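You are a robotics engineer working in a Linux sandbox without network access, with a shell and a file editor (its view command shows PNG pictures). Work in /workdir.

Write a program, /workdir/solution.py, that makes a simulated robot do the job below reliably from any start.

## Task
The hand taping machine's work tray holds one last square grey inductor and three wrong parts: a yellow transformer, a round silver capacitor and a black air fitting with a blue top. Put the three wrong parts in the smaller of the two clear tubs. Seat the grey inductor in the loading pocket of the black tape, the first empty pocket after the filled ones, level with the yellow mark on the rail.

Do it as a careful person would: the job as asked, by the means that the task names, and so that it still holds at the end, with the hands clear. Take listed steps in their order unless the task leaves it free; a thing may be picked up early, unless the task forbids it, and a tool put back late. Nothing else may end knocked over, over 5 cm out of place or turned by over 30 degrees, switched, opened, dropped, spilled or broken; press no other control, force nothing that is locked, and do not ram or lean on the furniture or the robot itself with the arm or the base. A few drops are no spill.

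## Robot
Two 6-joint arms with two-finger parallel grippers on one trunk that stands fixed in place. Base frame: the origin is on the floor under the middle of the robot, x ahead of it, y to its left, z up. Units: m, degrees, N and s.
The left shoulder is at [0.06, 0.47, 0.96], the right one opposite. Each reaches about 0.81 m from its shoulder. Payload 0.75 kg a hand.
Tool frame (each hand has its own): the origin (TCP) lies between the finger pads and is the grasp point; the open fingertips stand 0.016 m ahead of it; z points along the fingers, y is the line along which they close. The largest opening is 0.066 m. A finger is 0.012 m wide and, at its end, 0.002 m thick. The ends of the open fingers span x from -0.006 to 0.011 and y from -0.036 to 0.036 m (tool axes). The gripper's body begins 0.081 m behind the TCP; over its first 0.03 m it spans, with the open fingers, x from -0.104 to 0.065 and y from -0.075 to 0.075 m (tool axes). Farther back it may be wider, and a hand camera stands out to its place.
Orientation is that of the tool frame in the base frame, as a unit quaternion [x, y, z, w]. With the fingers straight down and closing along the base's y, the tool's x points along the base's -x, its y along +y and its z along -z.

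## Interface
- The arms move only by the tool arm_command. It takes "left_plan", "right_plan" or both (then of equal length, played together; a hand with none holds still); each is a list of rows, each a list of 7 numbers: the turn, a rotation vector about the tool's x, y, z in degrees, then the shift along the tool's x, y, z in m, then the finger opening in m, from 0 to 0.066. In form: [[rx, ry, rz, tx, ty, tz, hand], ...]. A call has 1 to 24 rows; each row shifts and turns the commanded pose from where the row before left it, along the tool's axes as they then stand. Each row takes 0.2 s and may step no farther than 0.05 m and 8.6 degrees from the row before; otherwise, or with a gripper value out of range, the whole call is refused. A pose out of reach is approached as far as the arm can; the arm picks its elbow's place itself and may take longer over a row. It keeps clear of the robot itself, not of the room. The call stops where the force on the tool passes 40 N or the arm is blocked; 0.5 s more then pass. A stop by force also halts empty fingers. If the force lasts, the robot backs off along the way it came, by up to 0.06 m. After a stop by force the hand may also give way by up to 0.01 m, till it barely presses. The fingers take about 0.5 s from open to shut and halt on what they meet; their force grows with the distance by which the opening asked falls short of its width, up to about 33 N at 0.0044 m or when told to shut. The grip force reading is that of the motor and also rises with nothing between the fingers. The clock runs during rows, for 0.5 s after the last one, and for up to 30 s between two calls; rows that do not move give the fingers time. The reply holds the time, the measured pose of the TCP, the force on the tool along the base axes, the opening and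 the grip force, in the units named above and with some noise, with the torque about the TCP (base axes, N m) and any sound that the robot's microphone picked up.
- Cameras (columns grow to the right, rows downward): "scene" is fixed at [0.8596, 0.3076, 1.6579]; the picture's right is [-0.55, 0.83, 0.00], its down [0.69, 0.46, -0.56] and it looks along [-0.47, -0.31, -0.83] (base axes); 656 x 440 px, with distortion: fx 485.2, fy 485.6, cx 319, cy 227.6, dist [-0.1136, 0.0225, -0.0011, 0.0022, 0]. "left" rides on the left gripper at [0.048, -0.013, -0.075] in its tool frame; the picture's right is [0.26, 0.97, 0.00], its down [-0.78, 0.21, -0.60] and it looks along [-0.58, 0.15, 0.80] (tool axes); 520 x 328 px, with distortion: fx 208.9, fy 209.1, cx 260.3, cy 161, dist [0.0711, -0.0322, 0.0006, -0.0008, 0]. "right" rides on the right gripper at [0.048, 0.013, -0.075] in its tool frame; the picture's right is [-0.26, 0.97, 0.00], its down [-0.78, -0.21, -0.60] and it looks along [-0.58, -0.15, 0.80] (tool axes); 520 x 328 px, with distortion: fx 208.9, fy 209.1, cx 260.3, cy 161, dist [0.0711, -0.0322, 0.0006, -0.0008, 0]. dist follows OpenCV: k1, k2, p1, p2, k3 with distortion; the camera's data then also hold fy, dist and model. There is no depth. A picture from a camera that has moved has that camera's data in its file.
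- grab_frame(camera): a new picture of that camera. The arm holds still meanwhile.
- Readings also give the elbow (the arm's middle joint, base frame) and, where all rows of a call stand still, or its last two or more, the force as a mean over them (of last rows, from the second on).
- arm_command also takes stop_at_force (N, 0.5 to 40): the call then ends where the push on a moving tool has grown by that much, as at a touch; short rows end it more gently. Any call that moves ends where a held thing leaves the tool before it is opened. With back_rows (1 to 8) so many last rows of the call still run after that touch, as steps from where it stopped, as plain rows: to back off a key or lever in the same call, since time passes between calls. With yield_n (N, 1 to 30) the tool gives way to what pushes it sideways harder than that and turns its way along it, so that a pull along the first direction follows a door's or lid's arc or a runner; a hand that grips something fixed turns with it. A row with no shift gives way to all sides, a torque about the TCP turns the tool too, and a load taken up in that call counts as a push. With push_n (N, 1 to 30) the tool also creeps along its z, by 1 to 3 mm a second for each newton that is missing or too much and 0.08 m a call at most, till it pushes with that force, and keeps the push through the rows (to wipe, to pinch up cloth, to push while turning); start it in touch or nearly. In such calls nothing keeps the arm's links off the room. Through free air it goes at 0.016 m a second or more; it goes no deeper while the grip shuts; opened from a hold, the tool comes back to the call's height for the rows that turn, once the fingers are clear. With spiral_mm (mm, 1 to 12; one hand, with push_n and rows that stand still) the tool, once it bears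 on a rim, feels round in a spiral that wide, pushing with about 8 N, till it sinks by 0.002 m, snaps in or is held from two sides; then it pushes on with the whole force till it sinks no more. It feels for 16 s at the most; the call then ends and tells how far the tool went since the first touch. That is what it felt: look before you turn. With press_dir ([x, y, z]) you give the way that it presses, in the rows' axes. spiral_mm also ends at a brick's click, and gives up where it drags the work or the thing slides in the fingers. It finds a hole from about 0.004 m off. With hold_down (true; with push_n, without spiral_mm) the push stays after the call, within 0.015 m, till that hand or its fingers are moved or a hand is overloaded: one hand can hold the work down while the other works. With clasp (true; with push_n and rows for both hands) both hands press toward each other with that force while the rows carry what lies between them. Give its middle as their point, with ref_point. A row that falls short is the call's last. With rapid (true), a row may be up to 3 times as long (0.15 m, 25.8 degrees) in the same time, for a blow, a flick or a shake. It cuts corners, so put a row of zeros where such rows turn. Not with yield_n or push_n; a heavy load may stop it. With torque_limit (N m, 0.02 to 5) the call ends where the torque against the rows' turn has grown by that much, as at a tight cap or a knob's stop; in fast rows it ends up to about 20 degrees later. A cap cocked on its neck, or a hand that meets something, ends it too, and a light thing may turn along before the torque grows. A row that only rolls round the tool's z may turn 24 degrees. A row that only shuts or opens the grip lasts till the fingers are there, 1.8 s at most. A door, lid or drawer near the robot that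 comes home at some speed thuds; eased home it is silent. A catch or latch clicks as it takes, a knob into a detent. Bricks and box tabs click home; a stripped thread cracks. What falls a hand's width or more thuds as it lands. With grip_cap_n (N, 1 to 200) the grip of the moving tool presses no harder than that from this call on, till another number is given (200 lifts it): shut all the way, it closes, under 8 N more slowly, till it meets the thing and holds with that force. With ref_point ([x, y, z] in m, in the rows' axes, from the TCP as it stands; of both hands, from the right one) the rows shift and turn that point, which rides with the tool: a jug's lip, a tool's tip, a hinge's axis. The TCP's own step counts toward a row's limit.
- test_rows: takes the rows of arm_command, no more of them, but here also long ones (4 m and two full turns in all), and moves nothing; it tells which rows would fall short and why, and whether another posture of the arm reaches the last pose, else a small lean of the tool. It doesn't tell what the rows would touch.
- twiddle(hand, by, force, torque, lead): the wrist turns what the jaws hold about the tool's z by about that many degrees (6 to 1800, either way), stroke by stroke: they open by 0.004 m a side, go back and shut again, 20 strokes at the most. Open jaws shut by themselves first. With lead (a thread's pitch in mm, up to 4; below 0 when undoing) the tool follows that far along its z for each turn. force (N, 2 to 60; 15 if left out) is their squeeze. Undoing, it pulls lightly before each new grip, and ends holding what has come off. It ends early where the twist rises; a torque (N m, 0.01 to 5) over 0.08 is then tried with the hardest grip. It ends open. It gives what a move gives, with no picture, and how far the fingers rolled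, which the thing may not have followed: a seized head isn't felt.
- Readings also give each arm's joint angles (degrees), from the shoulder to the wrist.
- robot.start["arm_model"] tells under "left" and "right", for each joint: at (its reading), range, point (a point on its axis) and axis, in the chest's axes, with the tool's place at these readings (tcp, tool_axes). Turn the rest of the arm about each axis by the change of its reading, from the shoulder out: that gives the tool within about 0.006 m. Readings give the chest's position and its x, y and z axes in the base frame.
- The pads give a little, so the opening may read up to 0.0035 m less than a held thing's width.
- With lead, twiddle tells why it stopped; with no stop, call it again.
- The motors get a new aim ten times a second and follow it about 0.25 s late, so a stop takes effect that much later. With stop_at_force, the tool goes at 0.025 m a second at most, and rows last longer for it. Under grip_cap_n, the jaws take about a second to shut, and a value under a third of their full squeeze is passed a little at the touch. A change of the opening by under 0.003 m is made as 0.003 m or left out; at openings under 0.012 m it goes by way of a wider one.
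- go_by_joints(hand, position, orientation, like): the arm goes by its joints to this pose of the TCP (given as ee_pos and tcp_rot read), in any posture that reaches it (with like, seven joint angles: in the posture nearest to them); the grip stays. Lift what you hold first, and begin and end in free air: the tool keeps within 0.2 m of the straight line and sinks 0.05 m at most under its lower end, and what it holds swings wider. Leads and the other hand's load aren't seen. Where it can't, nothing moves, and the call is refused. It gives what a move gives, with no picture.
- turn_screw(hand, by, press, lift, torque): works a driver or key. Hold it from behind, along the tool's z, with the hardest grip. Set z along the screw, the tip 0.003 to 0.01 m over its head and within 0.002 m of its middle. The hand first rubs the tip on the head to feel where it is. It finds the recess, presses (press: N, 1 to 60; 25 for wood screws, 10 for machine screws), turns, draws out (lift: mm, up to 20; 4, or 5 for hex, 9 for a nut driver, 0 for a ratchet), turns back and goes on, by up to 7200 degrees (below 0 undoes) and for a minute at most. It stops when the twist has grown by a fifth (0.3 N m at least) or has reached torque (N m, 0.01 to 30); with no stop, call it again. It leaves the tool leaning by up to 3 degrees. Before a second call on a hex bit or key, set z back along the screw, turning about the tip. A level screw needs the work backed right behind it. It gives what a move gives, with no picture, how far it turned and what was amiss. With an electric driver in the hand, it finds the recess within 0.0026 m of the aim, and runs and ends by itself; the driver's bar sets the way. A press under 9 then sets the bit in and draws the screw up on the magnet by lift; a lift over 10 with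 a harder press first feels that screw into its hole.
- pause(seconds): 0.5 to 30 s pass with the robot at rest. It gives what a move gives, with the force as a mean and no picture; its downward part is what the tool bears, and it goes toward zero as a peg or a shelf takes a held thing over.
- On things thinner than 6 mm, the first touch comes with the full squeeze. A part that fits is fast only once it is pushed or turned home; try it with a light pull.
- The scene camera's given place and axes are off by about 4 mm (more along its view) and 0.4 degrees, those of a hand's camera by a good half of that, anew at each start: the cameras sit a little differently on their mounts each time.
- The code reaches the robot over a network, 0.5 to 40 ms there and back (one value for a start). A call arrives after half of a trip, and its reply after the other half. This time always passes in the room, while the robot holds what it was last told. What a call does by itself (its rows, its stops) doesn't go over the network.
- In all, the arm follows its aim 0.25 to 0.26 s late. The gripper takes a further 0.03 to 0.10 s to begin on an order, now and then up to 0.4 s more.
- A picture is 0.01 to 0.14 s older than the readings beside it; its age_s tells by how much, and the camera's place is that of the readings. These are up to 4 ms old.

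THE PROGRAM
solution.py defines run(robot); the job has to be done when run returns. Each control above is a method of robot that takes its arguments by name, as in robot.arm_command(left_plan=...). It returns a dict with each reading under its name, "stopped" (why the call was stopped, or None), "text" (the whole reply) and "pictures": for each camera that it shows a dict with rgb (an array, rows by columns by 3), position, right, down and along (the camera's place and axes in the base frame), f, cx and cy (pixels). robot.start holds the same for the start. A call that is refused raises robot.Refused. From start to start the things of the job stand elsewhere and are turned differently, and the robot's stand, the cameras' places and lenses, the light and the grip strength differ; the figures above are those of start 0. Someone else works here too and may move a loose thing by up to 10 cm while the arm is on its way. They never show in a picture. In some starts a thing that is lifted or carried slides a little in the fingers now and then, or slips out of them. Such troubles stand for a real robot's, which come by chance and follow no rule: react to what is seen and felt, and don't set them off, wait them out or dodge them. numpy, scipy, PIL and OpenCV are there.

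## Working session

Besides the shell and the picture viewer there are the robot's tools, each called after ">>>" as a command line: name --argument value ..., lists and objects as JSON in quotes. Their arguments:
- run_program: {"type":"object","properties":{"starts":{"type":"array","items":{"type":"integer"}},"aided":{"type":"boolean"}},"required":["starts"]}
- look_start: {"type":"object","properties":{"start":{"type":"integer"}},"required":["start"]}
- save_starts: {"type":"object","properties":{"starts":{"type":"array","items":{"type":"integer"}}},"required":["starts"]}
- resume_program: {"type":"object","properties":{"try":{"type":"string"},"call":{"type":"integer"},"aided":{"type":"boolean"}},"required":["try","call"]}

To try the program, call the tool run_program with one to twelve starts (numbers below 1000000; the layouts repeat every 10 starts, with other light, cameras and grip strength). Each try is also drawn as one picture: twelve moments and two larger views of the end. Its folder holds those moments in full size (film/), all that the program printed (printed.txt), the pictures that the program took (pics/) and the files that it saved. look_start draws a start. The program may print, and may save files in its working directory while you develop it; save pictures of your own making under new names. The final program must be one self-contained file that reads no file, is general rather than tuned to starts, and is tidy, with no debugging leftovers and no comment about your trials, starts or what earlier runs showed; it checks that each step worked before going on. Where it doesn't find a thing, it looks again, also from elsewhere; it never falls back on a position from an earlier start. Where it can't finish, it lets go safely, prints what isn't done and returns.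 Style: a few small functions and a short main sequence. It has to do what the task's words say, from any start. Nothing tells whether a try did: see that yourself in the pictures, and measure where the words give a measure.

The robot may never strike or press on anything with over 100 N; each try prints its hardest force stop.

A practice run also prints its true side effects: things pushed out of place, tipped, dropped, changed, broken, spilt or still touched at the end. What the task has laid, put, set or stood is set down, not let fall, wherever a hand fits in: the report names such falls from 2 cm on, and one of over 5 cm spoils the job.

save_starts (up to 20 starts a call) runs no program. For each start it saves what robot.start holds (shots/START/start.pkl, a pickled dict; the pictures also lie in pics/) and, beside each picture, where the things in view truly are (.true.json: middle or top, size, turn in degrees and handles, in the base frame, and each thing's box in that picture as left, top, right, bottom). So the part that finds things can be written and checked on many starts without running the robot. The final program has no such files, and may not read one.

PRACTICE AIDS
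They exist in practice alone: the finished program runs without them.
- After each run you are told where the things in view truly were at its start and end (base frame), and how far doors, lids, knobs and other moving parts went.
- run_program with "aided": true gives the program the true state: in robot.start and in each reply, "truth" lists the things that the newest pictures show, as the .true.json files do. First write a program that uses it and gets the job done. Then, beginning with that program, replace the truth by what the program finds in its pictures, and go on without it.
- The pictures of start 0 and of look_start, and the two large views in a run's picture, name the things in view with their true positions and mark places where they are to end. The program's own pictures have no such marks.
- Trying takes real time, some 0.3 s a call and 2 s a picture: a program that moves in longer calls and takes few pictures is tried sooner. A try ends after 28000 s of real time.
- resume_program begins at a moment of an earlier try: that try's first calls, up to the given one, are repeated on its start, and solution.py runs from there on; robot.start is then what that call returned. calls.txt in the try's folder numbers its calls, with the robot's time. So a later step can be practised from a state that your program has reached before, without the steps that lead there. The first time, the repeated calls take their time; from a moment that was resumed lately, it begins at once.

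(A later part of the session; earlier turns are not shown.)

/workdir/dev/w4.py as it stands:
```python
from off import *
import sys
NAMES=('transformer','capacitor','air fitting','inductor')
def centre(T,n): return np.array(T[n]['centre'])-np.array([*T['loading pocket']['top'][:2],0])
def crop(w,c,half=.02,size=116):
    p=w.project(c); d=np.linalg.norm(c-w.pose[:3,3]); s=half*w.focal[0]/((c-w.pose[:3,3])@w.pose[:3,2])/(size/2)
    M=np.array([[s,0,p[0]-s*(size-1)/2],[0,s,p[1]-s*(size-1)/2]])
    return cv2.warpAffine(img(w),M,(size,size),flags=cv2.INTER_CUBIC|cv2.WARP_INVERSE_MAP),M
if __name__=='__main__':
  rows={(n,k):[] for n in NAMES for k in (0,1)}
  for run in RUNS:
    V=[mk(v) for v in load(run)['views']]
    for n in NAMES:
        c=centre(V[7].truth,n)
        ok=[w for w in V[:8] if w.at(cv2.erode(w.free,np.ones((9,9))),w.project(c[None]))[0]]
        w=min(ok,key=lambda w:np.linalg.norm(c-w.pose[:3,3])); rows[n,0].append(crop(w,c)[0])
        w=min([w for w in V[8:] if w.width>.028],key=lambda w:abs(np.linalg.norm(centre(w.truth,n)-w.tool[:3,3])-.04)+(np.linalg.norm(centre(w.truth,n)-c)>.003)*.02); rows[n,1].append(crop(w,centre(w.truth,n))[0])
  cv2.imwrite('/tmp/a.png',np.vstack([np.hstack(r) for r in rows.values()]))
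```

```bash
cd /workdir/dev; cat src/b_arm.py
```

```text
# ---------------------------------------------------------------- arms

def finger_edges():
    """The outline of the open fingers' ends, in the tool's frame."""
    path = np.array([(-0.0143, 0.0036, -0.02), (-0.0012, 0, TIP), (0.0089, 0.0002, TIP), (0.0132, 0.0151, -0.01)])
    one = np.stack([path[:-1], path[1:]], 1) + (0, OPEN / 2, 0)
    return dotted(np.vstack([one, one[:, ::-1] * (1, -1, 1)]), 0.002)


def finger_bodies(opening):
    """Convex pieces of the fingers in the tool's frame, each as two rings of four corners."""
    slices = [(-0.002, 0.010, 0.002, TIP), (-0.013, 0.016, 0.014, -0.01), (-0.023, 0.023, 0.023, -0.034),
              (-0.031, 0.029, 0.026, -0.05), (-0.024, 0.022, 0.026, -0.075)]
    rings = [[(x, opening / 2 + y, z) for x in (back, front) for y in (0, thick)] for back, front, thick, z in slices]
    return [np.array(a + b) * (1, side, 1) for a, b in zip(rings, rings[1:]) for side in (1, -1)]


def line(start, goal, step):
    """Poses along the straight way from one pose to another, closer together near its end."""
    rotation, shift = turn_between(start, goal), goal[:3, 3] - start[:3, 3]
    count = int(1.4 * max(np.linalg.norm(shift), 0.25 * np.linalg.norm(rotation)) / step) + 1
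    return [pose(start[:3, 3] + f * shift, start[:3, :3] @ turn(f * rotation))
            for f in 1 - np.linspace(1, 0, count + 1)[1:] ** 1.4]


FINGER_EDGES = finger_edges()


class Mishap(Exception):
    """A step went wrong; it may be tried again."""


class Arm:
    """One arm: its model, its calibration against the machine, and its moves.

    The calibration holds six joint offsets, a shift of the arm's base and one of its camera.
    """
    JOINTS = [0, 1, 3, 4, 5, 6]
    LINK, HAND, FOREARM_RADIUS, REACH, EASY_REACH = 0.303, 0.2, 0.046, 0.593, 0.585
    LEAD_UP = np.radians([0.15, 0.55, 0.4, 0.1, 0.2, 0.35])
    LEAD_DOWN = np.radians([-0.15, -1.75, -0.4, -0.55, -0.2, -0.25])
    SPREAD = np.r_[np.radians([1, 1, 1, 3, 2.5, 4]), 0.012, 0.03, 0.005, [0.003] * 3]
    DRIFT = np.r_[np.radians([0.05, 0.1, 0.1, 0.15, 0.15, 0.15]), [0.0002] * 3, 0, 0, 0]

    def __init__(self, robot, side, machine, readings):
        self.robot, self.side, self.base = robot, side, np.linalg.inv(machine)
        start, model = robot.start, robot.start["arm_model"][side]
        chest = self.base @ pose(start["chest position"], squared_up(*start["chest axes"]))
        self.pivots = carry(chest, np.array(model["point"])[self.JOINTS])
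        self.axes = np.array(model["axis"])[self.JOINTS] @ chest[:3, :3].T
        self.axes /= np.linalg.norm(self.axes, axis=1, keepdims=True)
        self.rest = np.radians(model["at"])[self.JOINTS]
        self.rest_tool = chest @ pose(model["tcp"], squared_up(*model["tool_axes"]))
        self.shoulder = self.pivots[1]
        self.error, self.covariance = np.zeros(12), np.diag(self.SPREAD ** 2)
        self.lead, self.opening, self.calibrated = np.zeros(6), OPEN, False
        self.read(start)
        self.mount = np.linalg.inv(self.forward(self.joints)) @ self.base @ View(start["pictures"][side]).given
        self.read(readings)

    def forward(self, joints):
        T = np.eye(4)
        for axis, pivot, angle in zip(self.axes, self.pivots, joints - self.rest):
            rotation = turn(axis * angle)
            T = T @ pose(pivot - rotation @ pivot, rotation)
        return T @ self.rest_tool

    def inverse(self, goal, joints):
        def miss(q):
            T = self.forward(q)
            return np.r_[T[:3, 3] - goal[:3, 3], 0.2 * turn_between(goal, T)]

        for _ in range(12):
            error, slopes = derivative(miss, joints, 1e-6)
            if abs(error).max() < 1e-5:
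                break
            joints = joints - np.linalg.solve(slopes.T @ slopes + 1e-6 * np.eye(6), slopes.T @ error)
        return joints

    def true_tool(self, joints, error):
        return pose(error[6:9]) @ self.forward(joints + error[:6])

    @property
    def tool(self):
        return self.true_tool(self.joints, self.error)

    def read(self, reply):
        rotation = Rotation.from_quat(reply[self.side + "_tcp_rot"]).as_matrix()
        rough = np.radians(reply[self.side + "_joint angles"])[self.JOINTS]
        self.joints = self.inverse(self.base @ pose(reply[self.side + "_ee_pos"], rotation), rough)
        self.width = reply[self.side + "_width"]

    def photograph(self):
        """A new view, and the function that gives its camera's pose for a calibration."""
        view = View(self.robot.grab_frame(camera=self.side)["pictures"][self.side])
        joints = self.joints = self.inverse(self.base @ view.given @ np.linalg.inv(self.mount), self.joints)
        for body in finger_bodies(self.width):
            view.cover(view.free, body, 3, camera=self.in_hand(self.error))
        return view, lambda error: self.true_tool(joints, error) @ self.in_hand(error)

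    def in_hand(self, error):
        return pose(error[9:]) @ self.mount

    def calibrate(self, shots):
        """Finds the calibration from several views, if they show the machine well enough."""
        fingers = [(view, FINGER_EDGES, view.inside, self.in_hand) for view, _ in shots]
        prior, covariance = align(fingers, self.error, self.error, self.covariance, (12, 8, 5, 3))
        wrist_and_slide = np.eye(12)[[3, 4, 5, 7]]
        guesses = grid(*(np.radians(span(half, 1)) for half in (6, 6, 9)), span(0.075, 0.015))
        rough = [(view, MACHINE_EDGES, view.free, lambda s, camera=camera: camera(prior + s @ wrist_and_slide))
                 for view, camera in shots]
        machine = [(view, MACHINE_EDGES, view.free, camera) for view, camera in shots]
        fits = [align(machine, prior + guess @ wrist_and_slide, prior, covariance, (7, 5, 5, 3, 2.5))
                for guess in best_guesses(rough, guesses, 10)]
        agreements = [sum(view.agreement(camera(error)) for view, camera in shots) for error, _ in fits]
        if max(agreements) > 250:
            (self.error, self.covariance), self.calibrated = fits[np.argmax(agreements)], True
        note(self.side, "cal", np.degrees(self.error[:6]).round(1), (self.error[6:] * 1e3).round(1), round(max(agreements)), round(max([0] + [a for a, f in zip(agreements, fits) if abs(f[0][7] - self.error[7]) > 0.01])))  #DEV

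    def register(self, view, camera):
        """Poses a view against the machine's edges, which keeps the calibration up to date."""
        self.error, self.covariance = align([(view, MACHINE_EDGES, view.free, camera)], self.error, self.error,
                                            self.covariance + np.diag(self.DRIFT ** 2), (4, 3, 2.5))
        view.pose = camera(self.error)
        return view

    def outline(self, opening):
        """Points on those edges of the hand that face the work, in the tool's frame."""
        fingers, lens = finger_bodies(opening), self.mount[1, 3]
        lines = [(body[k], body[k + 4]) for body in fingers for k in range(4)]
        lines += [((x, -0.08, -0.074), (x, 0.08, -0.074)) for x in (-0.024, 0.024)]
        lines += [((-0.024, y, -0.074), (0.024, y, -0.074)) for y in (-0.08, 0.08)]
        lines += [((-0.104, -0.025, -0.088), (-0.104, 0.025, -0.088))]
        for y in (1.15 * lens - 0.011, 1.15 * lens + 0.011):
            lines += [((0.024, y, -0.076), (0.055, y, -0.071)), ((0.055, y, -0.071), (0.068, y, -0.086))]
        return np.vstack([dotted(lines, 0.008)[0], fingers[0][:4], fingers[1][:4]])

    def posture(self, position, fingers):
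        """For places and directions of the tool, the wrist's distance from the shoulder and its downward bend."""
        wrist = position - self.HAND * fingers - self.shoulder - self.error[6:9]
        reach, level = np.linalg.norm(wrist, axis=-1), np.linalg.norm(wrist[..., :2], axis=-1)
        forearm = np.arctan2(wrist[..., 2], level) - np.arccos((reach / (2 * self.LINK)).clip(max=1))
        outward = (fingers[..., :2] * wrist[..., :2]).sum(-1) / level
        return reach, forearm - np.arctan2(fingers[..., 2], outward)

    def forearm(self, poses):
        """For a stack of poses of the tool, points from the elbow to the wrist."""
        wrist = poses[:, None, :3, 3] - self.HAND * poses[:, None, :3, 2]
        halfway = (wrist + self.shoulder) / 2
        rise = np.sqrt((self.LINK ** 2 - np.square(wrist - halfway).sum(2, keepdims=True)).clip(0))
        return wrist + np.linspace(0, 1, 12)[:, None] * (halfway + rise * (0, 0, 1) - wrist)

    def reach(self, T):
        return self.posture(T[:3, 3], T[:3, 2])[0]

    def within_reach(self, T):
        """The pose, drawn toward the shoulder as far as needed."""
        inward, limit = np.r_[self.shoulder[:2] - T[:2, 3], 0], max(self.EASY_REACH, self.reach(self.tool))
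        while self.reach(T) > limit:
            T = pose(0.001 * inward) @ T
        return T

    @property
    def holding(self):
        return self.opening == 0 and self.width > 0.0115

    def command(self, rows):
        """Plays rows; False if they were cut short."""
        for k in range(0, len(rows), 24):
            try:
                reply = self.robot.arm_command(**{self.side + "_plan": np.array(rows[k:k + 24]).tolist()})
            except self.robot.Refused as refusal:
                raise Mishap(f"a move was refused: {refusal}") from refusal
            self.read(reply)
            if reply["stopped"]:
                note("STOPPED", reply["stopped"][:90], self.tool[:3, 3], self.width)  #DEV
                self.lead = np.zeros(6)
            if self.opening == 0 and not self.holding:
                self.opening = 0.015
                raise Mishap("the fingers are empty")
            if reply["stopped"]:
                return False
        return True

    def rows(self, goal, step):
        """Rows that take the tool straight to a pose, leading each joint by what its friction takes up."""
        joints, aim, rows = self.joints, self.forward(self.joints + self.lead), []
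        for T in line(self.tool, goal, step):
            change = self.inverse(pose(-self.error[6:9]) @ T, joints + self.error[:6]) - self.error[:6] - joints
            change[abs(change) < 0.0015] = 0
            joints = joints + change
            self.lead = np.select([change > 0, change < 0], [self.LEAD_UP, self.LEAD_DOWN], self.lead)
            for after in line(aim, self.forward(joints + self.lead), 0.035):
                shift = aim[:3, :3].T @ (after[:3, 3] - aim[:3, 3])
                rows.append([*np.degrees(turn_between(aim, after)), *shift, self.opening])
                aim = after
        return rows

    def move(self, goal, step=0.006):
        """Goes to a pose. Near full reach the joints' friction alone can trip the force stop; there it goes on."""
        for _ in range(10):
            if self.command(self.rows(goal, step)):
                return
            if self.reach(self.tool) < 0.565:
                break
        raise Mishap(f"the {self.side} arm is blocked")

    def settle(self, goal, tolerance):
        """Sinks to a pose near by, and again while the tool rests too far from it; returns how far it stays above."""
        for _ in range(3):
            self.move(goal)
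            miss = self.tool[:3, 3] - goal[:3, 3]
            note("  settle", (miss * 1e3).round(1))  #DEV
            if miss[2] > 0.006 or np.linalg.norm(miss) < tolerance:
                break
        return miss[2]

    def grip(self, opening):
        self.opening = opening
        for _ in range(3):
            if self.command([[0] * 6 + [opening]] * 2):
                break
```

```bash
cd /workdir/dev; cat hooks.py build.py ed.py y8.py stub.py
```

```text
"""dev-only: logging and truth overrides"""
import pickle, numpy as np, sol
from sol import *
class Proxy:
    def __init__(s,robot):
        s._r=robot; s.start=robot.start; s.Refused=robot.Refused; s.log=[]; s.truth={}; s.see(robot.start)
    def see(s,r):
        s.fresh={t['name'].replace('far hand taper ',''):t for t in r.get('truth',[])}; s.truth.update(s.fresh)
    def __getattr__(s,n):
        def f(**k):
            r=getattr(s._r,n)(**k); s.see(r); s.log.append((n,k,r)); return r
        return f
def tpose(R,name):
    t=R.truth[name]; P=np.array([*R.truth['loading pocket']['top'][:2],0]); c=np.array(t['centre'])-P
    return upright(c[0],c[1],np.radians(t.get('yaw',0)),t['foot_top_z'][0])
def install(robot,aided):
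    R=Proxy(robot); views=R.views=[]
    reg=Arm.register
    def register(arm,view,camera):
        v=reg(arm,view,camera)
        views.append(dict(side=arm.side,pic=view.pic,pose=v.pose,tool=v.pose@np.linalg.inv(arm.in_hand(arm.error)),width=view.width,error=arm.error.copy(),truth=view.truth,call=view.call,opening=view.opening)); return v
    Arm.register=register
    ph=Arm.photograph
    def photograph(arm):
        v,c=ph(arm); v.pic=R.log[-1][2]['pictures'][arm.side]; v.truth=dict(R.truth); v.call=len(R.log); v.width=arm.width; v.opening=arm.opening; return v,c
    Arm.photograph=photograph
    def TRUTH(thing,T):
        n={'small tub':'reject tub','large tub':'inductor feed tub'}.get(thing.name,thing.name)
        if n not in R.truth: return ''
        U=tpose(R,n); return 'err(%.1f,%.1f,%.0f%s)'%(*(T-U)[:2,3]*1e3,np.degrees(wrapped(yaw_of(T)-yaw_of(U),np.pi/2)),' LYING' if R.truth[n].get('tilt',0)>20 else '')
    sol.TRUTH=TRUTH
    return R
def main(robot,aided=False):
    R=install(robot,aided)
    try: sol.run(R)
    finally:
        pickle.dump(dict(start=R.start,log=R.log,views=R.views),open('dump.pkl','wb'))
import glob,re,sys
src=''.join(open(f).read() for f in sorted(glob.glob('/workdir/dev/src/[a-z]_*.py')))
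open('/workdir/dev/sol.py','w').write(src)
if 'final' in sys.argv:
    open('/workdir/solution.py','w').write(''.join(l for l in src.splitlines(True) if '#DEV' not in l))
def sub(f,*pairs):
    f='/workdir/dev/src/'+f; s=open(f).read()
    for a,b in zip(pairs[::2],pairs[1::2]):
        assert a in s,(f,a); s=s.replace(a,b)
    open(f,'w').write(s)
def between(f,a,b,new):
    f='/workdir/dev/src/'+f; s=open(f).read(); i=s.index(a); j=len(s) if b is None else s.index(b,i+1)
    open(f,'w').write(s[:i]+new+s[j:])
from w4 import *
import multiprocessing as mp
np.set_printoptions(precision=1,suppress=True,linewidth=200)
def work(run):
    D=load(run); out=run
    for side in ('left','right'):
        vs=[v for v in D['views'][:10] if v['side']==side]; W=[mk(v) for v in vs]
        e0=vs[0]['error'][9:]; mount=pose(-e0)@np.linalg.inv(vs[0]['tool'])@vs[0]['pose']
        cam=lambda s: pose(s)@mount
        F=[(w,FINGER_EDGES,w.inside,cam) for w in W]
        for w in W: w.free=w.inside
        sup=lambda s: np.mean([w.edge_support(*w.normals(FINGER_EDGES,cam(s)),blur=.8).mean() for w in W])
        g=best_guesses(F,grid(*[span(.009,.001)]*3),4)
        fits=[align(F,s,np.zeros(3),np.eye(3)*.003**2,(4,3,2.5))[0] for s in g]
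        best=max(fits,key=sup)
        out+=' | %s used %s %.2f best %s %.2f k%d%s'%(side[0],e0*1e3,sup(e0),best*1e3,sup(best),np.argmax([round(sup(f),2) for f in fits]),' !!!' if abs(best-e0).max()>.001 else '')
    return out
if __name__=='__main__':
    with mp.Pool(2) as pool: print('\n'.join(pool.map(work,[r for r in RUNS if r>='012'],1)))
import sys; sys.path.insert(0,'/workdir/dev')
import hooks
def run(robot): hooks.main(robot)
```

```bash
cd /workdir/dev; cat src/c_things.py
```

```text
# ---------------------------------------------------------------- things

TRAY_XS, TRAY_YS = np.arange(0.05, 0.33, 0.001), np.arange(-0.335, 0.24, 0.001)
BARE_TRAY = grid((TRAY_NEAR + 0.002, TRAY_FAR - 0.008), (TRAY_RIGHT + 0.003, TRAY_LEFT + 0.04), [TRAY_Z])
SENSOR = grid((0.037, 0.057), (-0.013, 0.013), (0.81, 0.829))
CLEAR, FAINT = 0.65, 0.45
VIVID = 2.2 * np.eye(3, dtype=np.float32) - 0.4


def plan_view(view, xs, ys, z):
    """The pixel at which a view shows each cell of a level grid."""
    return view.project(grid(xs, ys, [z])).reshape(len(xs), len(ys), 2).astype(np.float32)


def sample(image, pixels):
    return cv2.remap(image, pixels, None, cv2.INTER_LINEAR)


def contrast(view, pixels, cell):
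    """How the colour at a grid of pixels differs from that of the bare tray around, and where the tray shows."""
    tray = np.zeros_like(view.free)
    view.cover(tray, BARE_TRAY, value=1)
    view.cover(tray, SENSOR, 3)
    rgb, mask = sample(view.rgb, pixels), sample(tray & view.free, pixels).astype(np.float32)
    bare, window = mask, (round(0.05 / cell),) * 2
    for _ in range(3):
        ground = cv2.blur(rgb * bare[..., None], window) / (cv2.blur(bare, window)[..., None] + 1e-4)
        ratio = (rgb + 1) / (ground + 1)
        bare = mask * (ratio.min(2) > 0.85)
    return (ratio.clip(0, 1.2) - 1) @ VIVID * mask[..., None], mask


class Patch:
    """The fine detail of a view around a spot on the tray, scaled so that a cell has a given size there."""
    HALF, DETAIL = 0.026, 0.018

    def __init__(self, view, spot, offsets, cell):
        middle = spot + (0, 0, 0.008)
        ray, centre = middle - view.pose[:3, 3], view.project(middle)
        self.view, self.z, self.scale = view, middle[2], cell * view.focal[0] / max(ray @ view.pose[:3, 2], 0.03)
        self.half, slack = round(self.HALF / cell), round(1.5 * offsets.max() / cell)
        self.window = (round(self.DETAIL / cell) + 1,) * 2
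        steps = self.scale * np.arange(-self.half - slack, self.half + slack + 1)
        colours, self.mask = contrast(view, (centre + np.dstack(np.meshgrid(steps, steps))).astype(np.float32), cell)
        mean = cv2.blur(colours, self.window) / (cv2.blur(self.mask, self.window)[..., None] + 1e-3)
        self.detail = (colours - mean) * self.mask[..., None]
        shifts = plan_view(view, middle[0] + offsets, middle[1] + offsets, middle[2]) - centre
        self.shifts = (shifts / self.scale + slack).astype(np.float32)
        core = slice(self.half // 2 + slack, -self.half // 2 - slack)
        self.weight = self.mask[core, core].mean() / np.linalg.norm(ray)

    def compare(self, image):
        """For each shift of a rendered part: its product with the picture, and its own energy where the tray shows."""
        products = (cv2.matchTemplate(self.detail, image, cv2.TM_CCORR),
                    cv2.matchTemplate(self.mask, np.square(image).sum(2), cv2.TM_CCORR))
        return self.weight * np.array([sample(product, self.shifts) for product in products])


def octagon(a, b, corner=0.1):
    half = np.array([(a, corner - b), (a, b - corner), (a - corner, b), (corner - a, b)])
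    return np.vstack([half, -half])


def disc(radius):
    return octagon(radius, radius, 0.586 * radius)


def prism(outline, low, high, side, top=None):
    """The faces of an upright prism given in mm, with their colours turned sideways and up, as shares of the tray's."""
    foot, head = (np.c_[outline, np.full(len(outline), z)] / 1000 for z in (low, high))
    sides = [np.array([foot[k - 1], foot[k], head[k], head[k - 1]]) for k in range(len(outline))]
    return [(face, side + np.zeros(3), (top or side) + np.zeros(3)) for face in (head, foot[::-1], *sides)]


class Part:
    """A small part. Its pose has its origin under its middle; its rest tells which side is down.

    Its turns tell, for each rest, over how many degrees of yaw it has to be looked for.
    """
    RESTS = [turn(np.radians(v)).round() for v in ((0, 0, 0), (90, 0, 0), (0, 90, 0), (180, 0, 0))]

    def __init__(self, name, size, faces, turns, foot=0.0, square=True):
        self.name, self.own_size, self.turns = name, np.array(size) / 1000, turns
        self.foot, self.own_square = foot / 1000, square
        outlines, *colours = zip(*faces)
        self.faces = np.array([np.resize(outline, (8, 3)) for outline in outlines]) - (0, 0, self.own_size[2] / 2)
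        self.normals = np.cross(self.faces[:, 2] - self.faces[:, 0], self.faces[:, 3] - self.faces[:, 1])
        self.normals /= np.linalg.norm(self.normals, axis=1, keepdims=True)
        self.counts = [len(outline) for outline in outlines]
        self.dim, self.lit = (np.array(colours) - 1) @ VIVID
        self.pose, self.rest = None, 0
        self.in_hand = self.taken_at = None

    @property
    def size(self):
        return abs(self.RESTS[self.rest] @ self.own_size)

    @property
    def square(self):
        """Whether the fingers have to be turned to its sides."""
        return self.own_square or self.rest in (1, 2)

    @property
    def grip_height(self):
        """How far up the fingertips stay: off the floor, and above a wider foot."""
        return 0.0045 + self.foot * (self.rest == 0)

    def stands_near(self, T):
        offset = np.linalg.inv(T) @ self.pose
        turned = self.square and abs(wrapped(yaw_of(offset), np.pi / 2)) > 0.25
        return np.linalg.norm(offset[:3, 3]) < 0.007 and not turned

    def corners(self):
        return grid((-0.5, 0.5), (-0.5, 0.5), (0, 1)) * self.size

    def block(self):
        return *self.pose[:2, 3], yaw_of(self.pose), *self.size[:2] / 2, self.pose[2, 3] + self.size[2]

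    def render(self, T, patch):
        """The detail that the part would show in a patch, with its middle at a pose."""
        view, faces = patch.view, carry(T, self.faces)
        cells = (view.project(faces) - view.project(np.r_[T[:2, 3], patch.z])) / patch.scale + patch.half
        cells, rays = np.rint(16 * cells.clip(-999, 999)).astype(np.int32), faces.mean(1) - view.pose[:3, 3]
        normals = self.normals @ T[:3, :3].T
        facing, colours = (rays * normals).sum(1) < 0, self.dim + normals[:, 2:].clip(0) * (self.lit - self.dim)
        image = np.zeros((2 * patch.half + 1, 2 * patch.half + 1, 3), np.float32)
        for k in np.argsort(-np.linalg.norm(rays, axis=1)):
            if facing[k]:
                cv2.fillConvexPoly(image, cells[k, :self.counts[k]], colours[k].tolist(), shift=4)
        return cv2.GaussianBlur(image, (0, 0), 0.8 / patch.scale) - cv2.blur(image, patch.window)

    def fit(self, views, spot, attitudes, reach, cell):
        """The attitude (rest, yaw) and the place near a spot at which the part best explains the views."""
        offsets, sightings = span(reach, cell), []
        patches = sorted((Patch(view, spot, offsets, cell) for view in views), key=lambda patch: -patch.weight)[:3]
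        for rest, yaw in attitudes:
            height = abs(self.RESTS[rest] @ self.own_size)[2]
            T = upright(*spot[:2], yaw, spot[2] + height / 2) @ pose(rotation=self.RESTS[rest])
            images = [self.render(T, patch) for patch in patches]
            product, energy = sum(patch.compare(image) for patch, image in zip(patches, images))
            whole = max(patch.weight * np.square(image).sum() for patch, image in zip(patches, images))
            strength = product / (energy + 0.1 * whole + 1e-6)
            scale = strength.clip(0.5, 1.0)
            gain = (2 * product - scale * energy) * scale * (1 if rest else 1.1)
            i, j = np.unravel_index(gain.argmax(), gain.shape)
            place = upright(spot[0] + offsets[i], spot[1] + offsets[j], yaw, spot[2])
            sightings.append(Sighting(gain[i, j], strength[i, j], self, place, rest))
        return max(sightings, key=lambda sighting: sighting.gain)

    def roughly(self, views, spot):
        attitudes = [(rest, np.radians(yaw)) for rest, end in enumerate(self.turns) for yaw in range(0, end, 15)]
        return self.fit(views, spot, attitudes, 0.012, 0.001)

    def adopt(self, views, rough, least=FAINT):
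        """Refines a sighting and takes it for the part's pose; False, and no pose, if it is too faint."""
        attitudes = [(rough.rest, yaw) for yaw in yaw_of(rough.pose) + np.radians(span(12, 2))]
        fine = self.fit(views, rough.pose[:3, 3], attitudes, 0.004, 0.0005)
        self.pose, self.rest = fine.pose if fine.strength > least else None, fine.rest
        note("  see", self.name[:3], "r%d s%.2f" % (fine.rest, fine.strength), fine.pose[:2, 3], round(np.degrees(yaw_of(fine.pose))), TRUTH(self, fine.pose))  #DEV
        return self.pose is not None

    def hide(self, views):
        """Masks the part out of views, if its place is known."""
        for view in views if self.pose is not None else ():
            view.cover(view.free, carry(self.pose, self.corners()), 2)


def TRUTH(thing, T): return ""  #DEV
Sighting = collections.namedtuple("Sighting", "gain strength part pose rest")


def spots_of_note(views):
    """Where the views agree that something lies on the tray."""
    maps = [contrast(view, plan_view(view, TRAY_XS, TRAY_YS, TRAY_Z + 0.008), 0.001) for view in views]
    strength = sum(np.linalg.norm(colours, axis=2).clip(0.2, 1) - 0.2 for colours, _ in maps)
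    strength = cv2.GaussianBlur(strength / (sum(mask for _, mask in maps) + 0.5), (0, 0), 5)
    return np.array([(TRAY_XS[i], TRAY_YS[j]) for i, j in peaks(strength, 21, 30)
                     if strength[i, j] > 0.04 and TRAY_XS[i] > TRAY_NEAR + 0.003]).reshape(-1, 2)


def make_parts():
    black, yellow, gold, blue = 0.28, (0.9, 0.71, 0.18), (0.6, 0.48, 0.22), (0.28, 0.51, 0.92)
    transformer = (prism(octagon(10.5, 9), 0, 2.5, black) + prism(octagon(9, 3.5), 13.5, 14.5, black, 0.52)
                   + prism(octagon(5.5, 8.5, 1.5), 5, 13.5, yellow, (1.1, 1.05, 0.5)))
    for x in (-7.25, 7.25):
        transformer += prism(octagon(1.75, 3.5) + (x, 0), 2.5, 13.5, black)
    capacitor = prism(octagon(8.3, 8.3, 1), 0, 3, black) + prism(disc(7.3), 3, 16, 0.7, 1.03)
    fitting = (prism(disc(8.3), 0, 7, gold) + prism(disc(6.2), 7, 21, 0.1) + prism(disc(7.5), 21, 24, blue)
               + prism(disc(2), 24, 24.5, 0.1))
    inductor = prism(octagon(9, 9, 3), 0, 14, 0.36, 0.56)
    return [Part("transformer", (22, 18, 15), transformer, (180, 180, 180, 60)),
            Part("capacitor", (17, 17, 17), capacitor, (90, 360, 0, 60), foot=3.5),
            Part("air fitting", (18, 18, 22), fitting, (90, 360, 0, 60), foot=7, square=False),
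            Part("inductor", (18, 18, 14), inductor, (90,))]


def faint_lines(view):
    """The direction and clearness of the faint edges in a view, apart from the tray's own."""
    down, right = np.gradient(cv2.GaussianBlur(np.log(view.rgb.mean(2).clip(0) + 25), (0, 0), 0.8))
    mask, steepness = cv2.erode(view.free, np.ones((3, 3))), np.hypot(down, right) + 1e-9
    for edge in TRAY_EDGES:
        view.cover(mask, np.array(edge), 4)
    return np.dstack([right, down]) * (np.tanh(steepness / 0.012) / steepness * mask * (steepness < 0.12))[..., None]


def line_map(views, z):
    """The faint edges that the views agree on at a height, each as the square of its complex normal."""
    total = 0
    for view in views:
        pixels = plan_view(view, TRAY_XS, TRAY_YS, z)
        slopes = sample(faint_lines(view).astype(np.float32), pixels)
        across, along = ((slopes * step).sum(2) for step in np.gradient(pixels, axis=(0, 1)))
        total = total + np.exp(2j * np.arctan2(along, across)) * np.linalg.norm(slopes, axis=2)
    return ndimage.gaussian_filter(total, 1.7) - ndimage.gaussian_filter(total, 10)


class Tub:
    """A clear tub, by the half sizes of its foot and its rim."""

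    def __init__(self, name, foot, rim, height):
        self.name, self.foot, self.rim, self.top = name, np.array(foot), np.array(rim), TRAY_Z + height
        self.place = self.pose = None

    def contains(self, points):
        return (abs(carry(np.linalg.inv(self.pose), points)[:, :2]) < self.foot).all(1)

    def blocks(self):
        a, b = self.rim - 0.0015
        walls = [(a, 0, 0.002, b), (-a, 0, 0.002, b), (0, b, a, 0.002), (0, -b, a, 0.002)]
        return [(*(self.pose @ (x, y, 0, 1))[:2], yaw_of(self.pose), hx, hy, self.top) for x, y, hx, hy in walls]

    def support(self, maps, places):
        """How well line maps of foot and rim show the tub at places (x, y, yaw)."""
        middle = places[:, :1] - TRAY_XS[0] + 1j * (places[:, 1:2] - TRAY_YS[0])
        spin, total = np.exp(1j * places[:, 2:]), 0
        for lines, (a, b) in zip(maps, (self.foot, self.rim)):
            for offset, way, half in ((a, 1j, b), (-a, 1j, b), (1j * b, 1, a), (-1j * b, 1, a)):
                cells = 1000 * (middle + spin * (offset + way * span(half - 0.012, 0.008))) + 0.5 + 0.5j
                found = lines[cells.real.astype(int).clip(0, len(TRAY_XS) - 1),
                              cells.imag.astype(int).clip(0, len(TRAY_YS) - 1)]
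                total = total + np.sqrt((-(found / (spin * way) ** 2).real.sum(1)).clip(0))
        return total

    def line_maps(self, views):
        return [line_map(views, z) for z in (TRAY_Z + 0.004, self.top)]

    def nearby(self, place):
        return place + grid(span(0.003, 0.001), span(0.003, 0.001), np.radians(span(2.5, 0.5)))

    def find(self, views):
        """Looks for the tub all over the tray. A known place is kept unless another fits clearly better."""
        maps, axes = self.line_maps(views), (TRAY_XS[55:-55:3], TRAY_YS[55:-55:3], np.radians(np.arange(0, 180, 3)))
        rough = np.array([self.support(maps, grid([x], *axes[1:])).reshape(len(axes[1]), -1) for x in axes[0]])
        places = np.vstack([self.nearby([axis[k] for axis, k in zip(axes, peak)]) for peak in peaks(rough, 5, 12)])
        support = self.support(maps, places)
        least = 8 * len(views) ** 0.5 if self.place is None else 1.1 * self.support(maps, self.place[None])[0]
        note("  " + self.name, round(support.max(), 1), round(least, 1), TRUTH(self, upright(*places[support.argmax()])))  #DEV
        if support.max() > least:
            self.place = places[support.argmax()]
            self.pose = upright(*self.place, TRAY_Z)

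    def shows_in(self, view):
        """Whether one close view bears out the tub's place."""
        note("  shows", round(self.support(self.line_maps([view]), self.nearby(self.place)).max(), 1))  #DEV
        return self.support(self.line_maps([view]), self.nearby(self.place)).max() > 5.3


def make_tubs():
    return (Tub("small tub", (0.074, 0.050), (0.080, 0.0555), 0.0605),
            Tub("large tub", (0.095, 0.062), (0.100, 0.067), 0.046))


def seated_pose(views):
    """The pose of the inductor, if the views show its light top inside the pocket and level with the tape."""
    points, directions = dotted(square_edges(0.0085, (0, 0, 0)), 0.002)
    places, yaws = grid(span(0.01, 0.001), span(0.01, 0.001), TAPE_Z + 0.004 + span(0.008, 0.001)), span(0.7, 0.07)
    support = np.zeros((len(yaws), len(places)))
    for (k, yaw), view in itertools.product(enumerate(yaws), views):
        tops = pose(places, turn((0, 0, yaw)))
        edges = carry(tops, points), directions @ tops[0, :3, :3].T
        support[k] += view.edge_support(*view.normals(edges), blur=0.8).mean(1) / len(views)
    k, best = peaks(support, 1, 1)[0]
    x, y, z = places[best]
    note("  seated", round(support.max(), 2), places[best], round(np.degrees(yaws[k])))  #DEV
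    level = support.max() > 0.55 and max(abs(x), abs(y)) < 0.0085 and z < TAPE_Z + 0.0055
    return upright(x, y, yaws[k], POCKET_Z) if level else None
```

```bash
cd /workdir/dev; cat src/d_plan.py; cat src/e_job.py
```

```text
# ---------------------------------------------------------------- planning

def block(x0, x1, y0, y1, top):
    return (x0 + x1) / 2, (y0 + y1) / 2, 0, (x1 - x0) / 2, (y1 - y0) / 2, top


MACHINE_BLOCKS = [block(TRAY_FAR, TRAY_FAR + 0.006, TRAY_RIGHT, TRAY_LEFT, WALL_Z),
                  block(SIDE_WALL_NEAR, TRAY_FAR, TRAY_RIGHT - 0.006, TRAY_RIGHT, WALL_Z),
                  block(0.028, 0.036, -0.33, 0.6, 0.816),  # rails
                  block(-0.038, -0.028, -0.33, 0.6, 0.816),
                  block(0.037, 0.056, -0.012, 0.012, 0.828),  # sensor
                  block(-0.13, -0.04, -0.23, -0.11, 0.80),  # feed button
                  block(-0.05, 0.4, 0.27, 0.6, 0.91),  # ring light and hoses
                  block(-0.025, 0.14, 0.303, 0.35, 1.037),  # camera bracket
                  block(0.10, 0.14, 0.305, 0.35, 1.4),  # its column
                  block(-0.04, 0.4, 0.39, 0.6, 1.3)]  # sealing station
ANY_TILT = (0, np.inf)


def clearance(points, blocks):
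    """The least distance of each set of points from blocks (x, y, yaw, half sizes, top)."""
    x, y, z = np.moveaxis(points.astype(np.float32), -1, 0)
    least = np.inf
    for bx, by, yaw, hx, hy, top in np.array(blocks, np.float32):
        c, s = np.cos(yaw), np.sin(yaw)
        gaps = abs(c * (x - bx) + s * (y - by)) - hx, abs(c * (y - by) - s * (x - bx)) - hy, z - top
        least = np.minimum(least, sum(gap.clip(0) ** 2 for gap in gaps).min(-1))
    return np.sqrt(least)


def pointing(heading, tilt, lean=0.0):
    """The tool's rotation with the fingers tilted from straight down toward a heading."""
    angles = np.stack(np.broadcast_arrays(heading, -tilt, lean), -1)
    return Rotation.from_euler("ZYX", angles).as_matrix() @ np.diag([-1, 1, -1])


def heading_of(T):
    return np.arctan2(-T[1, 0], -T[0, 0])


def tilt_of(T):
    return np.arcsin(-T[2, 0])


class Goal:
    """Where a part is to stand: spots for its underside with a cost each, and the leans that the hand may have.

    If the part is to have a yaw, strictness is the most that missing it costs.
    """

    def __init__(self, spots, cost=0.0, leans=(0,), yaw=None, strictness=np.inf):
        self.spots, self.leans = np.reshape(spots, (-1, 3)), leans
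        self.yaw, self.period, self.strictness = yaw, np.pi / 2, strictness
        self.cost = cost + np.zeros(len(self.spots))


def best_hold(arm, part, goal, blocks, play, tilts=ANY_TILT):
    """The cheapest way to hold a part at a goal: its cost, the tool's pose and the spot.

    The fingers open by play more than the part; the hand's tilt had best lie between the two tilts.
    """
    outward, step = goal.spots[0, :2] - arm.shoulder[:2], np.radians(7.5)
    azimuth, yaw = np.arctan2(outward[1], outward[0]), goal.yaw or 0.0
    headings = yaw + step * round((azimuth - yaw) / step) + span(10 * step, step)
    heading, tilt, lean = grid(headings, np.radians(np.arange(0, 51, 3.3)), np.radians(goal.leans)).T
    awkward = (tilt.clip(tilts[0]) / 0.5) ** 4 + (heading - azimuth) ** 2 + (lean / 0.12) ** 2
    awkward += ((tilt - tilt.clip(*tilts)) / 0.12) ** 2
    if goal.yaw is not None:
        awkward += np.minimum((wrapped(heading - yaw, goal.period) / 0.12) ** 2, goal.strictness)

    tips = part.grip_height + 0.005 * np.sin(tilt)
    beyond = (part.size[2] - tips) / 2 * np.tan(tilt)
    rotation = pointing(heading, tilt, lean)
    offset = np.c_[beyond * np.cos(heading), beyond * np.sin(heading), tips] - rotation @ (PAD_X, 0, TIP)
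    reach, bend = arm.posture(goal.spots[:, None] + offset, rotation[:, :, 2])
    cost = goal.cost[:, None] + awkward + ((reach - 0.57).clip(0) / 0.012) ** 2 + ((0.5 - bend).clip(0) / 0.15) ** 2
    spots, ways = np.nonzero((reach < arm.REACH) & (bend > 0.15) & np.isfinite(cost))

    best, hand, order = (np.inf, None, None), arm.outline(part.size[:2].max() + play), cost[spots, ways].argsort()
    for k in range(0, len(order), 400):
        spot, way = spots[order[k:k + 400]], ways[order[k:k + 400]]
        if cost[spot[0], way[0]] >= best[0]:
            break
        poses = pose(goal.spots[spot] + offset[way], rotation[way])
        gap = clearance(carry(poses, hand[::5]), blocks)
        clear = poses[gap > 0.003]
        gap[gap > 0.003] = np.minimum(clearance(carry(clear, hand), blocks),
                                      clearance(arm.forearm(clear), MACHINE_BLOCKS) - arm.FOREARM_RADIUS)
        total = cost[spot, way] + np.where(gap > 0.003, ((0.012 - gap).clip(0) / 0.0018) ** 2, np.inf)
        if total.min() < best[0]:
            best = total.min(), poses[total.argmin()], goal.spots[spot[total.argmin()]]
    return best


def viewpoint(arm, target, turn_away, tilt, distance):
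    """A pose from which the hand's camera sees a target well clear of the fingers."""
    outward = target[:2] - arm.shoulder[:2]
    rotation = pointing(np.arctan2(outward[1], outward[0]) + np.radians(turn_away), np.radians(tilt))
    return pose(target - rotation @ (arm.mount[:3, 3] + distance * np.array([-0.17, 0, 0.985])), rotation)


def lifted(T, height):
    return pose((0, 0, height)) @ T


def raised(T, height):
    return lifted(T, max(0.0, height - T[2, 3]))


def route(arm, goal, points, blocks):
    """Waypoints to a pose: up, across at the lowest height that is clear, and down."""
    for height in np.arange(0.84, 1.1, 0.01):
        ends = [arm.within_reach(raised(T, height)) for T in (arm.tool, goal)]
        if clearance(carry(np.array([ends[0], *line(*ends, 0.008)]), points), blocks).min() > 0.016:
            break
    return *ends, arm.within_reach(goal)


# ---------------------------------------------------------------- the job

def describe(arm, T): return "h%.0f t%.0f l%.0f r%.3f" % (*(Rotation.from_matrix(T[:3, :3] @ np.diag([-1, 1, -1])).as_euler("ZYX", degrees=True) * (1, -1, 1)), arm.posture(T[:3, 3], T[:3, 2])[0])  #DEV
def find_machine(robot):
    """The machine's pose in the base frame, and the robot's latest readings."""
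    readings = shot = robot.start
    for _ in range(3):
        machine = locate_machine(View(shot["pictures"]["scene"]))
        if machine is not None:
            return machine, readings
        up_and_back = [[0, 0, 0, 0.01, 0, -0.02, OPEN]] * 2
        readings = robot.arm_command(left_plan=up_and_back, right_plan=up_and_back)
        shot = robot.grab_frame(camera="scene")
    raise Mishap("the machine was not found")


class Cell:
    """The two arms, and what is known of the things on the tray."""
    LOOKOUTS = {"left": [(-0.03, 0.11, 1.0, 0, 0), (-0.02, -0.06, 1.03, -20, 12), (0.05, 0.08, 1.0, -10, 10),
                         (0.04, 0.12, 1.03, -10, 22), (0.08, 0.0, 1.02, -25, 32)],
                "right": [(-0.03, -0.12, 1.0, 20, 0), (0.0, -0.24, 1.03, 5, 14), (0.05, -0.22, 1.0, 10, 10),
                          (0.06, -0.14, 1.02, 30, 30), (0.10, -0.26, 1.02, 10, 30)]}

    def __init__(self, robot):
        self.parts = make_parts()
        self.tubs = self.small_tub, self.large_tub = make_tubs()
        machine, readings = find_machine(robot)
        self.arms = [Arm(robot, side, machine, readings) for side in self.LOOKOUTS]
        self.loader = min(self.arms, key=lambda arm: np.linalg.norm(arm.shoulder[:2]))

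    def blocks(self, but=None):
        tubs = [wall for tub in self.tubs if tub.pose is not None for wall in tub.blocks()]
        parts = [part.block() for part in self.parts if part is not but and part.pose is not None]
        return MACHINE_BLOCKS + tubs + parts

    def floor(self, points):
        """The points, lowered onto the tray or onto the bottom of the tub that they are in."""
        points = np.c_[points[:, :2], np.full(len(points), TRAY_Z)]
        for tub in self.tubs:
            points[tub.contains(points), 2] += 0.004
        return points

    def travel(self, arm, goal, held=None):
        """Takes an arm to a pose in free air, after the other one has made way."""
        for other in self.arms:
            if other is not arm:
                self.park(other)
        self.go(arm, goal, held)

    def go(self, arm, goal, held=None):
        points = arm.outline(max(arm.width, arm.opening))
        if held:
            points = np.vstack([points, carry(held.in_hand, held.corners())])
        for waypoint in route(arm, goal, points, self.blocks(held)):
            if not np.allclose(waypoint, arm.tool, atol=0.004):
                arm.move(waypoint, step=0.015 if held else 0.025)

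    def park(self, arm):
        x, y = arm.shoulder[:2] + (0.21, -0.12 if arm.side == "left" else 0.12)
        rest = pose((x, y, 1.05), pointing(0.0, 0.0))
        if np.linalg.norm(arm.tool[:3, 3] - rest[:3, 3]) > 0.05:
            self.go(arm, rest)

    def withdraw(self, arm):
        """Lifts an empty hand above the tubs, and opens it wide."""
        arm.move(arm.within_reach(raised(arm.tool, self.small_tub.top + 0.035)), step=0.01)
        arm.opening = OPEN

    def photograph(self, arm, poses, held=None):
        shots = []
        for T in poses:
            self.travel(arm, T, held)
            shots.append(arm.photograph())
        return shots

    def look(self, arm):
        return arm.register(*arm.photograph())

    def inspect(self, arm, target, tilt, distance, held=None):
        """Views of one place from three sides."""
        poses = [viewpoint(arm, target, turn_away, tilt, distance) for turn_away in (-35, 0, 35)]
        return [arm.register(*shot) for shot in self.photograph(arm, poses, held)]

    def survey(self):
        """Looks the tray over for the tubs and the parts; again, from other places, while any is missing."""
        views = []
        for shift in ((0, 0, 0), (0.03, -0.05, -0.03), (0.05, 0.05, -0.02)):
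            for arm in self.arms:
                arm.opening = OPEN
                shots = self.photograph(arm, [pose(np.add(lookout[:3], shift), pointing(*np.radians(lookout[3:])))
                                              for lookout in self.LOOKOUTS[arm.side]])
                if not arm.calibrated:
                    arm.calibrate(shots)
                views += [arm.register(*shot) for shot in shots if arm.calibrated]
            for tub in self.tubs if all(arm.calibrated for arm in self.arms) else ():
                tub.find(views)
            tubs_found = all(tub.pose is not None for tub in self.tubs)
            if tubs_found and self.find_parts(views, [part for part in self.parts if not self.in_tub(part)]):
                return
        if not tubs_found:
            raise Mishap("the tubs were not found")

    def find_parts(self, views, wanted, tub=None):
        """Finds parts on the tray or in one tub, the clear cases first; True if all were found."""
        views = [view.copy() for view in views]
        for part in wanted:
            part.pose = None
        for least in (CLEAR, FAINT):
            tried = []
            while missing := [part for part in wanted if part.pose is None]:
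                for part in self.parts:
                    part.hide(views)
                spots = self.floor(spots_of_note(views))
                spots = [spot for spot in (spots[tub.contains(spots)] if tub else spots)[:9]
                         if all(np.linalg.norm(spot - old) > 0.005 for old in tried)]
                if not spots:
                    break
                tried.append(spots[0])
                best = max((part.roughly(views, spots[0]) for part in missing), key=lambda sighting: sighting.gain)
                best.part.adopt(views, best, least)
        return not missing

    def track(self, part, view):
        """Finds a part again near where it was; False if it is no longer there."""
        for other in self.parts:
            if other is not part:
                other.hide([view])
        attitudes = [(part.rest, yaw) for yaw in yaw_of(part.pose) + np.radians(span(45, 15))]
        return part.adopt([view], part.fit([view], part.pose[:3, 3], attitudes, 0.01, 0.001))

    def tub_goal(self, part):
        spots = grid(span(0.056, 0.007), span(0.035, 0.007), (0.003, 0.009, 0.014, 0.019, 0.028, 0.04))
        return Goal(carry(self.small_tub.pose, spots + (0, 0, 0.004)), (spots[:, 2] / 0.004) ** 2,
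                    leans=(-20, -10, 0, 10, 20))

    def pocket_goal(self, part):
        return Goal((0, 0, POCKET_Z + 0.003), yaw=0.0)

    def relay_goal(self, part, giver, taker, tilts=ANY_TILT):
        """Free spots within reach of giver and taker, each with what it costs the taker to go on from it."""
        blocks = self.blocks(part)
        spots = self.floor(grid(np.arange(TRAY_NEAR + 0.02, TRAY_FAR, 0.015),
                                np.arange(TRAY_RIGHT + 0.03, TRAY_LEFT - 0.03, 0.015)))
        spots = spots[np.argsort(sum(np.linalg.norm(spots - arm.shoulder, axis=1) ** 4 for arm in (giver, taker)))]
        spots = spots[clearance(spots[:, None], blocks) > 0.025][:50]
        onward = [best_hold(taker, part, Goal(spot), blocks, PLAY, tilts)[0] for spot in spots]
        from_edge = np.minimum(spots[:, 0] - TRAY_NEAR, TRAY_LEFT - spots[:, 1])
        return Goal(spots + (0, 0, 0.002), onward + ((0.06 - from_edge).clip(0) / 0.02) ** 2)

    def handy_goal(self, part):
        """Spots where a part can be taken from straight above, which puts it in the fingers most exactly."""
        relay = self.relay_goal(part, self.loader, self.loader, tilts=(0, 0))
        return Goal(relay.spots, relay.cost, yaw=0.0, strictness=8)

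    def placing(self, arm, part, goal, tilts=ANY_TILT, heading=None):
        """The best way to set a part down; taken at a heading, it is turned no more than it has to be."""
        blocks = self.blocks(part)
        room = clearance(goal.spots[:, None], blocks) - 0.013
        crowded = np.where(room > 0, ((0.008 - room).clip(0) / 0.004) ** 2, np.inf)
        goal = copy.copy(goal)
        goal.cost = goal.cost + crowded
        if goal.yaw is not None and heading is not None:
            goal.yaw, goal.period = heading - wrapped(yaw_of(part.pose) - goal.yaw, goal.period), 2 * np.pi
        return best_hold(arm, part, goal, blocks, 0.008, tilts)

    def grasping(self, arm, part, least_tilt=0.0):
        here = Goal(part.pose[:3, 3], yaw=yaw_of(part.pose) if part.square else None)
        return best_hold(arm, part, here, self.blocks(part), PLAY, (least_tilt, np.inf))

    def choose(self, part, goal):
        """The arm for a part, its grasp, and the relay goal if the other arm has to go on with it."""
        direct = {arm: self.placing(arm, part, goal)[0] for arm in self.arms}
        taker = min(direct, key=direct.get)
        relayed = direct[taker] + 30
        costs = {arm: self.grasping(arm, part)[0] + min(direct[arm], relayed) for arm in self.arms}
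        arm = min(costs, key=costs.get)
        if costs[arm] == np.inf:
            raise Mishap("the hands cannot reach it or its goal")
        relay = self.relay_goal(part, arm, taker) if direct[arm] > relayed else None
        place = self.placing(arm, part, relay or goal)[1]
        if place is None:
            raise Mishap("the hands have no free spot in common")
        return arm, self.grasping(arm, part, tilt_of(place))[1], relay

    def pick(self, arm, part, grasp):
        """Takes up a part; False, with the hand withdrawn, if it turns out not to stand as expected."""
        note("pick", arm.side, part.name, describe(arm, grasp))  #DEV
        planned = part.pose
        arm.opening = part.size[:2].max() + PLAY
        self.travel(arm, lifted(grasp, 0.045))
        for height, tolerance in ((0.018, 0.008), (0.0, 0.003)):
            if not (self.track(part, self.look(arm)) and part.stands_near(planned)):
                self.withdraw(arm)
                return False
            target = pose(part.pose[:3, 3] - planned[:3, 3]) @ grasp
            held_up = arm.settle(lifted(target, height), tolerance)
        if held_up > 0.006:
            raise Mishap("the fingers rest on something")
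        part.taken_at = arm.tool
        arm.grip(0.0)
        if part.square:
            part.pose = part.pose @ upright(0, 0, wrapped(heading_of(arm.tool) - yaw_of(part.pose), np.pi / 2))
        part.in_hand = np.linalg.inv(arm.tool) @ part.pose
        part.in_hand[1, 3] = 0
        note("  gripped", round(arm.width * 1e3, 1))  #DEV
        arm.move(arm.within_reach(lifted(arm.tool, 0.03)), step=0.008)
        return True

    def aim(self, arm, part, goal):
        """The pose of the tool that sets the held part down at a goal."""
        tilt = tilt_of(arm.tool)
        _, place, spot = self.placing(arm, part, goal, (tilt, tilt), heading_of(arm.tool))
        if place is None:
            raise Mishap("there is no room to set it down")
        corners = carry(place @ part.in_hand, part.corners())
        note("put", arm.side, part.name, spot, "cost", float(_), describe(arm, place))  #DEV
        return pose(spot - (*corners.mean(0)[:2], corners[:, 2].min())) @ place

    def lower(self, arm, part, place, tolerance):
        """Carries the held part down to a pose of the tool; returns how far it is held up above it."""
        self.travel(arm, lifted(place, 0.035), part)
        self.look(arm)
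        arm.move(lifted(place, 0.012))
        return arm.settle(place, tolerance)

    def release(self, arm, part):
        held = arm.tool @ part.in_hand
        part.pose = upright(*held[:2, 3], yaw_of(held), self.floor(held[None, :3, 3])[0, 2])
        arm.grip(arm.width + 0.009)
        self.withdraw(arm)

    def put_on_tray(self, arm, part, goal):
        self.lower(arm, part, self.aim(arm, part, goal), 0.005)
        self.release(arm, part)

    def put_in_tub(self, arm, part, goal):
        """Sets the held part down in the small tub, and looks for all that should be in there."""
        tub, place = self.small_tub, self.aim(arm, part, goal)
        self.travel(arm, raised(place, tub.top + 0.05), part)
        if not tub.shows_in(self.look(arm)):
            tub.find(self.inspect(arm, tub.pose[:3, 3], 18, 0.26, part))
            place = self.aim(arm, part, self.tub_goal(part))
        self.lower(arm, part, place, 0.008)
        self.release(arm, part)
        expected, views = [*filter(self.in_tub, self.parts)], self.inspect(arm, tub.pose[:3, 3], 18, 0.26)
        tub.find(views)
        self.find_parts(views, expected, tub)

    def put_in_pocket(self, arm, part, goal):
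        """Seats the held part, feeling round for the pocket if it catches on the rim, and looks how it sits."""
        place = self.aim(arm, part, goal)
        shifts = 0.004 * np.array([(0, 0, 0), (0, 0, 0), (0, 1, 0), (0, -1, 0), (1, 0, 0), (-1, 0, 0)])
        if all(self.lower(arm, part, pose(shift) @ place, 0.002) > 0.0022 for shift in shifts):
            raise Mishap("it does not go into the pocket")
        self.release(arm, part)
        part.pose = seated_pose(self.inspect(arm, np.array([0, 0, TAPE_Z]), 25, 0.17))

    def is_handy(self, part):
        """Whether a part has been moved already, or can be taken from nearly straight above."""
        grasp = self.grasping(self.loader, part)[1] if part.pose is not None else None
        return part.taken_at is not None or grasp is not None and tilt_of(grasp) < np.radians(15)

    def in_tub(self, part):
        return part.pose is not None and self.small_tub.contains(part.pose[None, :3, 3])[0]

    def in_pocket(self, part):
        return part.pose is not None and part.pose[2, 3] == POCKET_Z

    def recover(self, arm, part):
        """After a mishap: a part still held goes back to where it was, and the hand is lifted clear."""
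        with contextlib.suppress(Mishap):
            if arm.holding:
                self.lower(arm, part, lifted(part.taken_at, 0.002), 0.005)
                self.release(arm, part)
        part.pose = None
        self.withdraw(arm)

    def deliver(self, part, make_goal, put, arrived):
        """Brings a part to its goal, trying again until it is seen to be there."""
        for attempts_left in range(8, -1, -1):
            if part.pose is None:
                self.survey()
            if arrived(part):
                return
            if part.pose is None or not attempts_left:
                raise Mishap("it was not found" if part.pose is None else "too many attempts failed")
            goal = make_goal(part)
            arm, grasp, relay = self.choose(part, goal)
            try:
                if not self.pick(arm, part, grasp):
                    continue
                if relay:
                    self.put_on_tray(arm, part, relay)
                else:
                    put(arm, part, goal)
            except Mishap as mishap:
                note("MISHAP", str(mishap))  #DEV
                print(f"Trying the {part.name} again: {mishap}.")
                self.recover(arm, part)


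@contextlib.contextmanager
def attempt(step):
    """Runs a step of the job, and says so if it has to be given up."""
    try:
        yield
    except Mishap as mishap:
        print(f"Gave up {step}: {mishap}.")


def run(robot):
    try:
        cell = Cell(robot)
        cell.survey()
    except Mishap as mishap:
        print(f"Not done: no part was moved, as {mishap}.")
        return
    *wrong_parts, inductor = cell.parts
    for part in wrong_parts * 2:
        with attempt(f"putting the {part.name} in the small tub"):
            cell.deliver(part, cell.tub_goal, cell.put_in_tub, cell.in_tub)
    with attempt("bringing the inductor within easy reach"):
        cell.deliver(inductor, cell.handy_goal, cell.put_on_tray, cell.is_handy)
    with attempt("seating the inductor"):
        cell.deliver(inductor, cell.pocket_goal, cell.put_in_pocket, cell.in_pocket)
    for arm in cell.arms:
        with attempt(f"parking the {arm.side} arm"):
            cell.park(arm)
    for part in itertools.filterfalse(cell.in_tub, wrong_parts):
        print(f"Not done: the {part.name} was not seen in the small tub.")
    if not cell.in_pocket(inductor):
        print("Not done: the inductor was not seen seated in the loading pocket.")
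```

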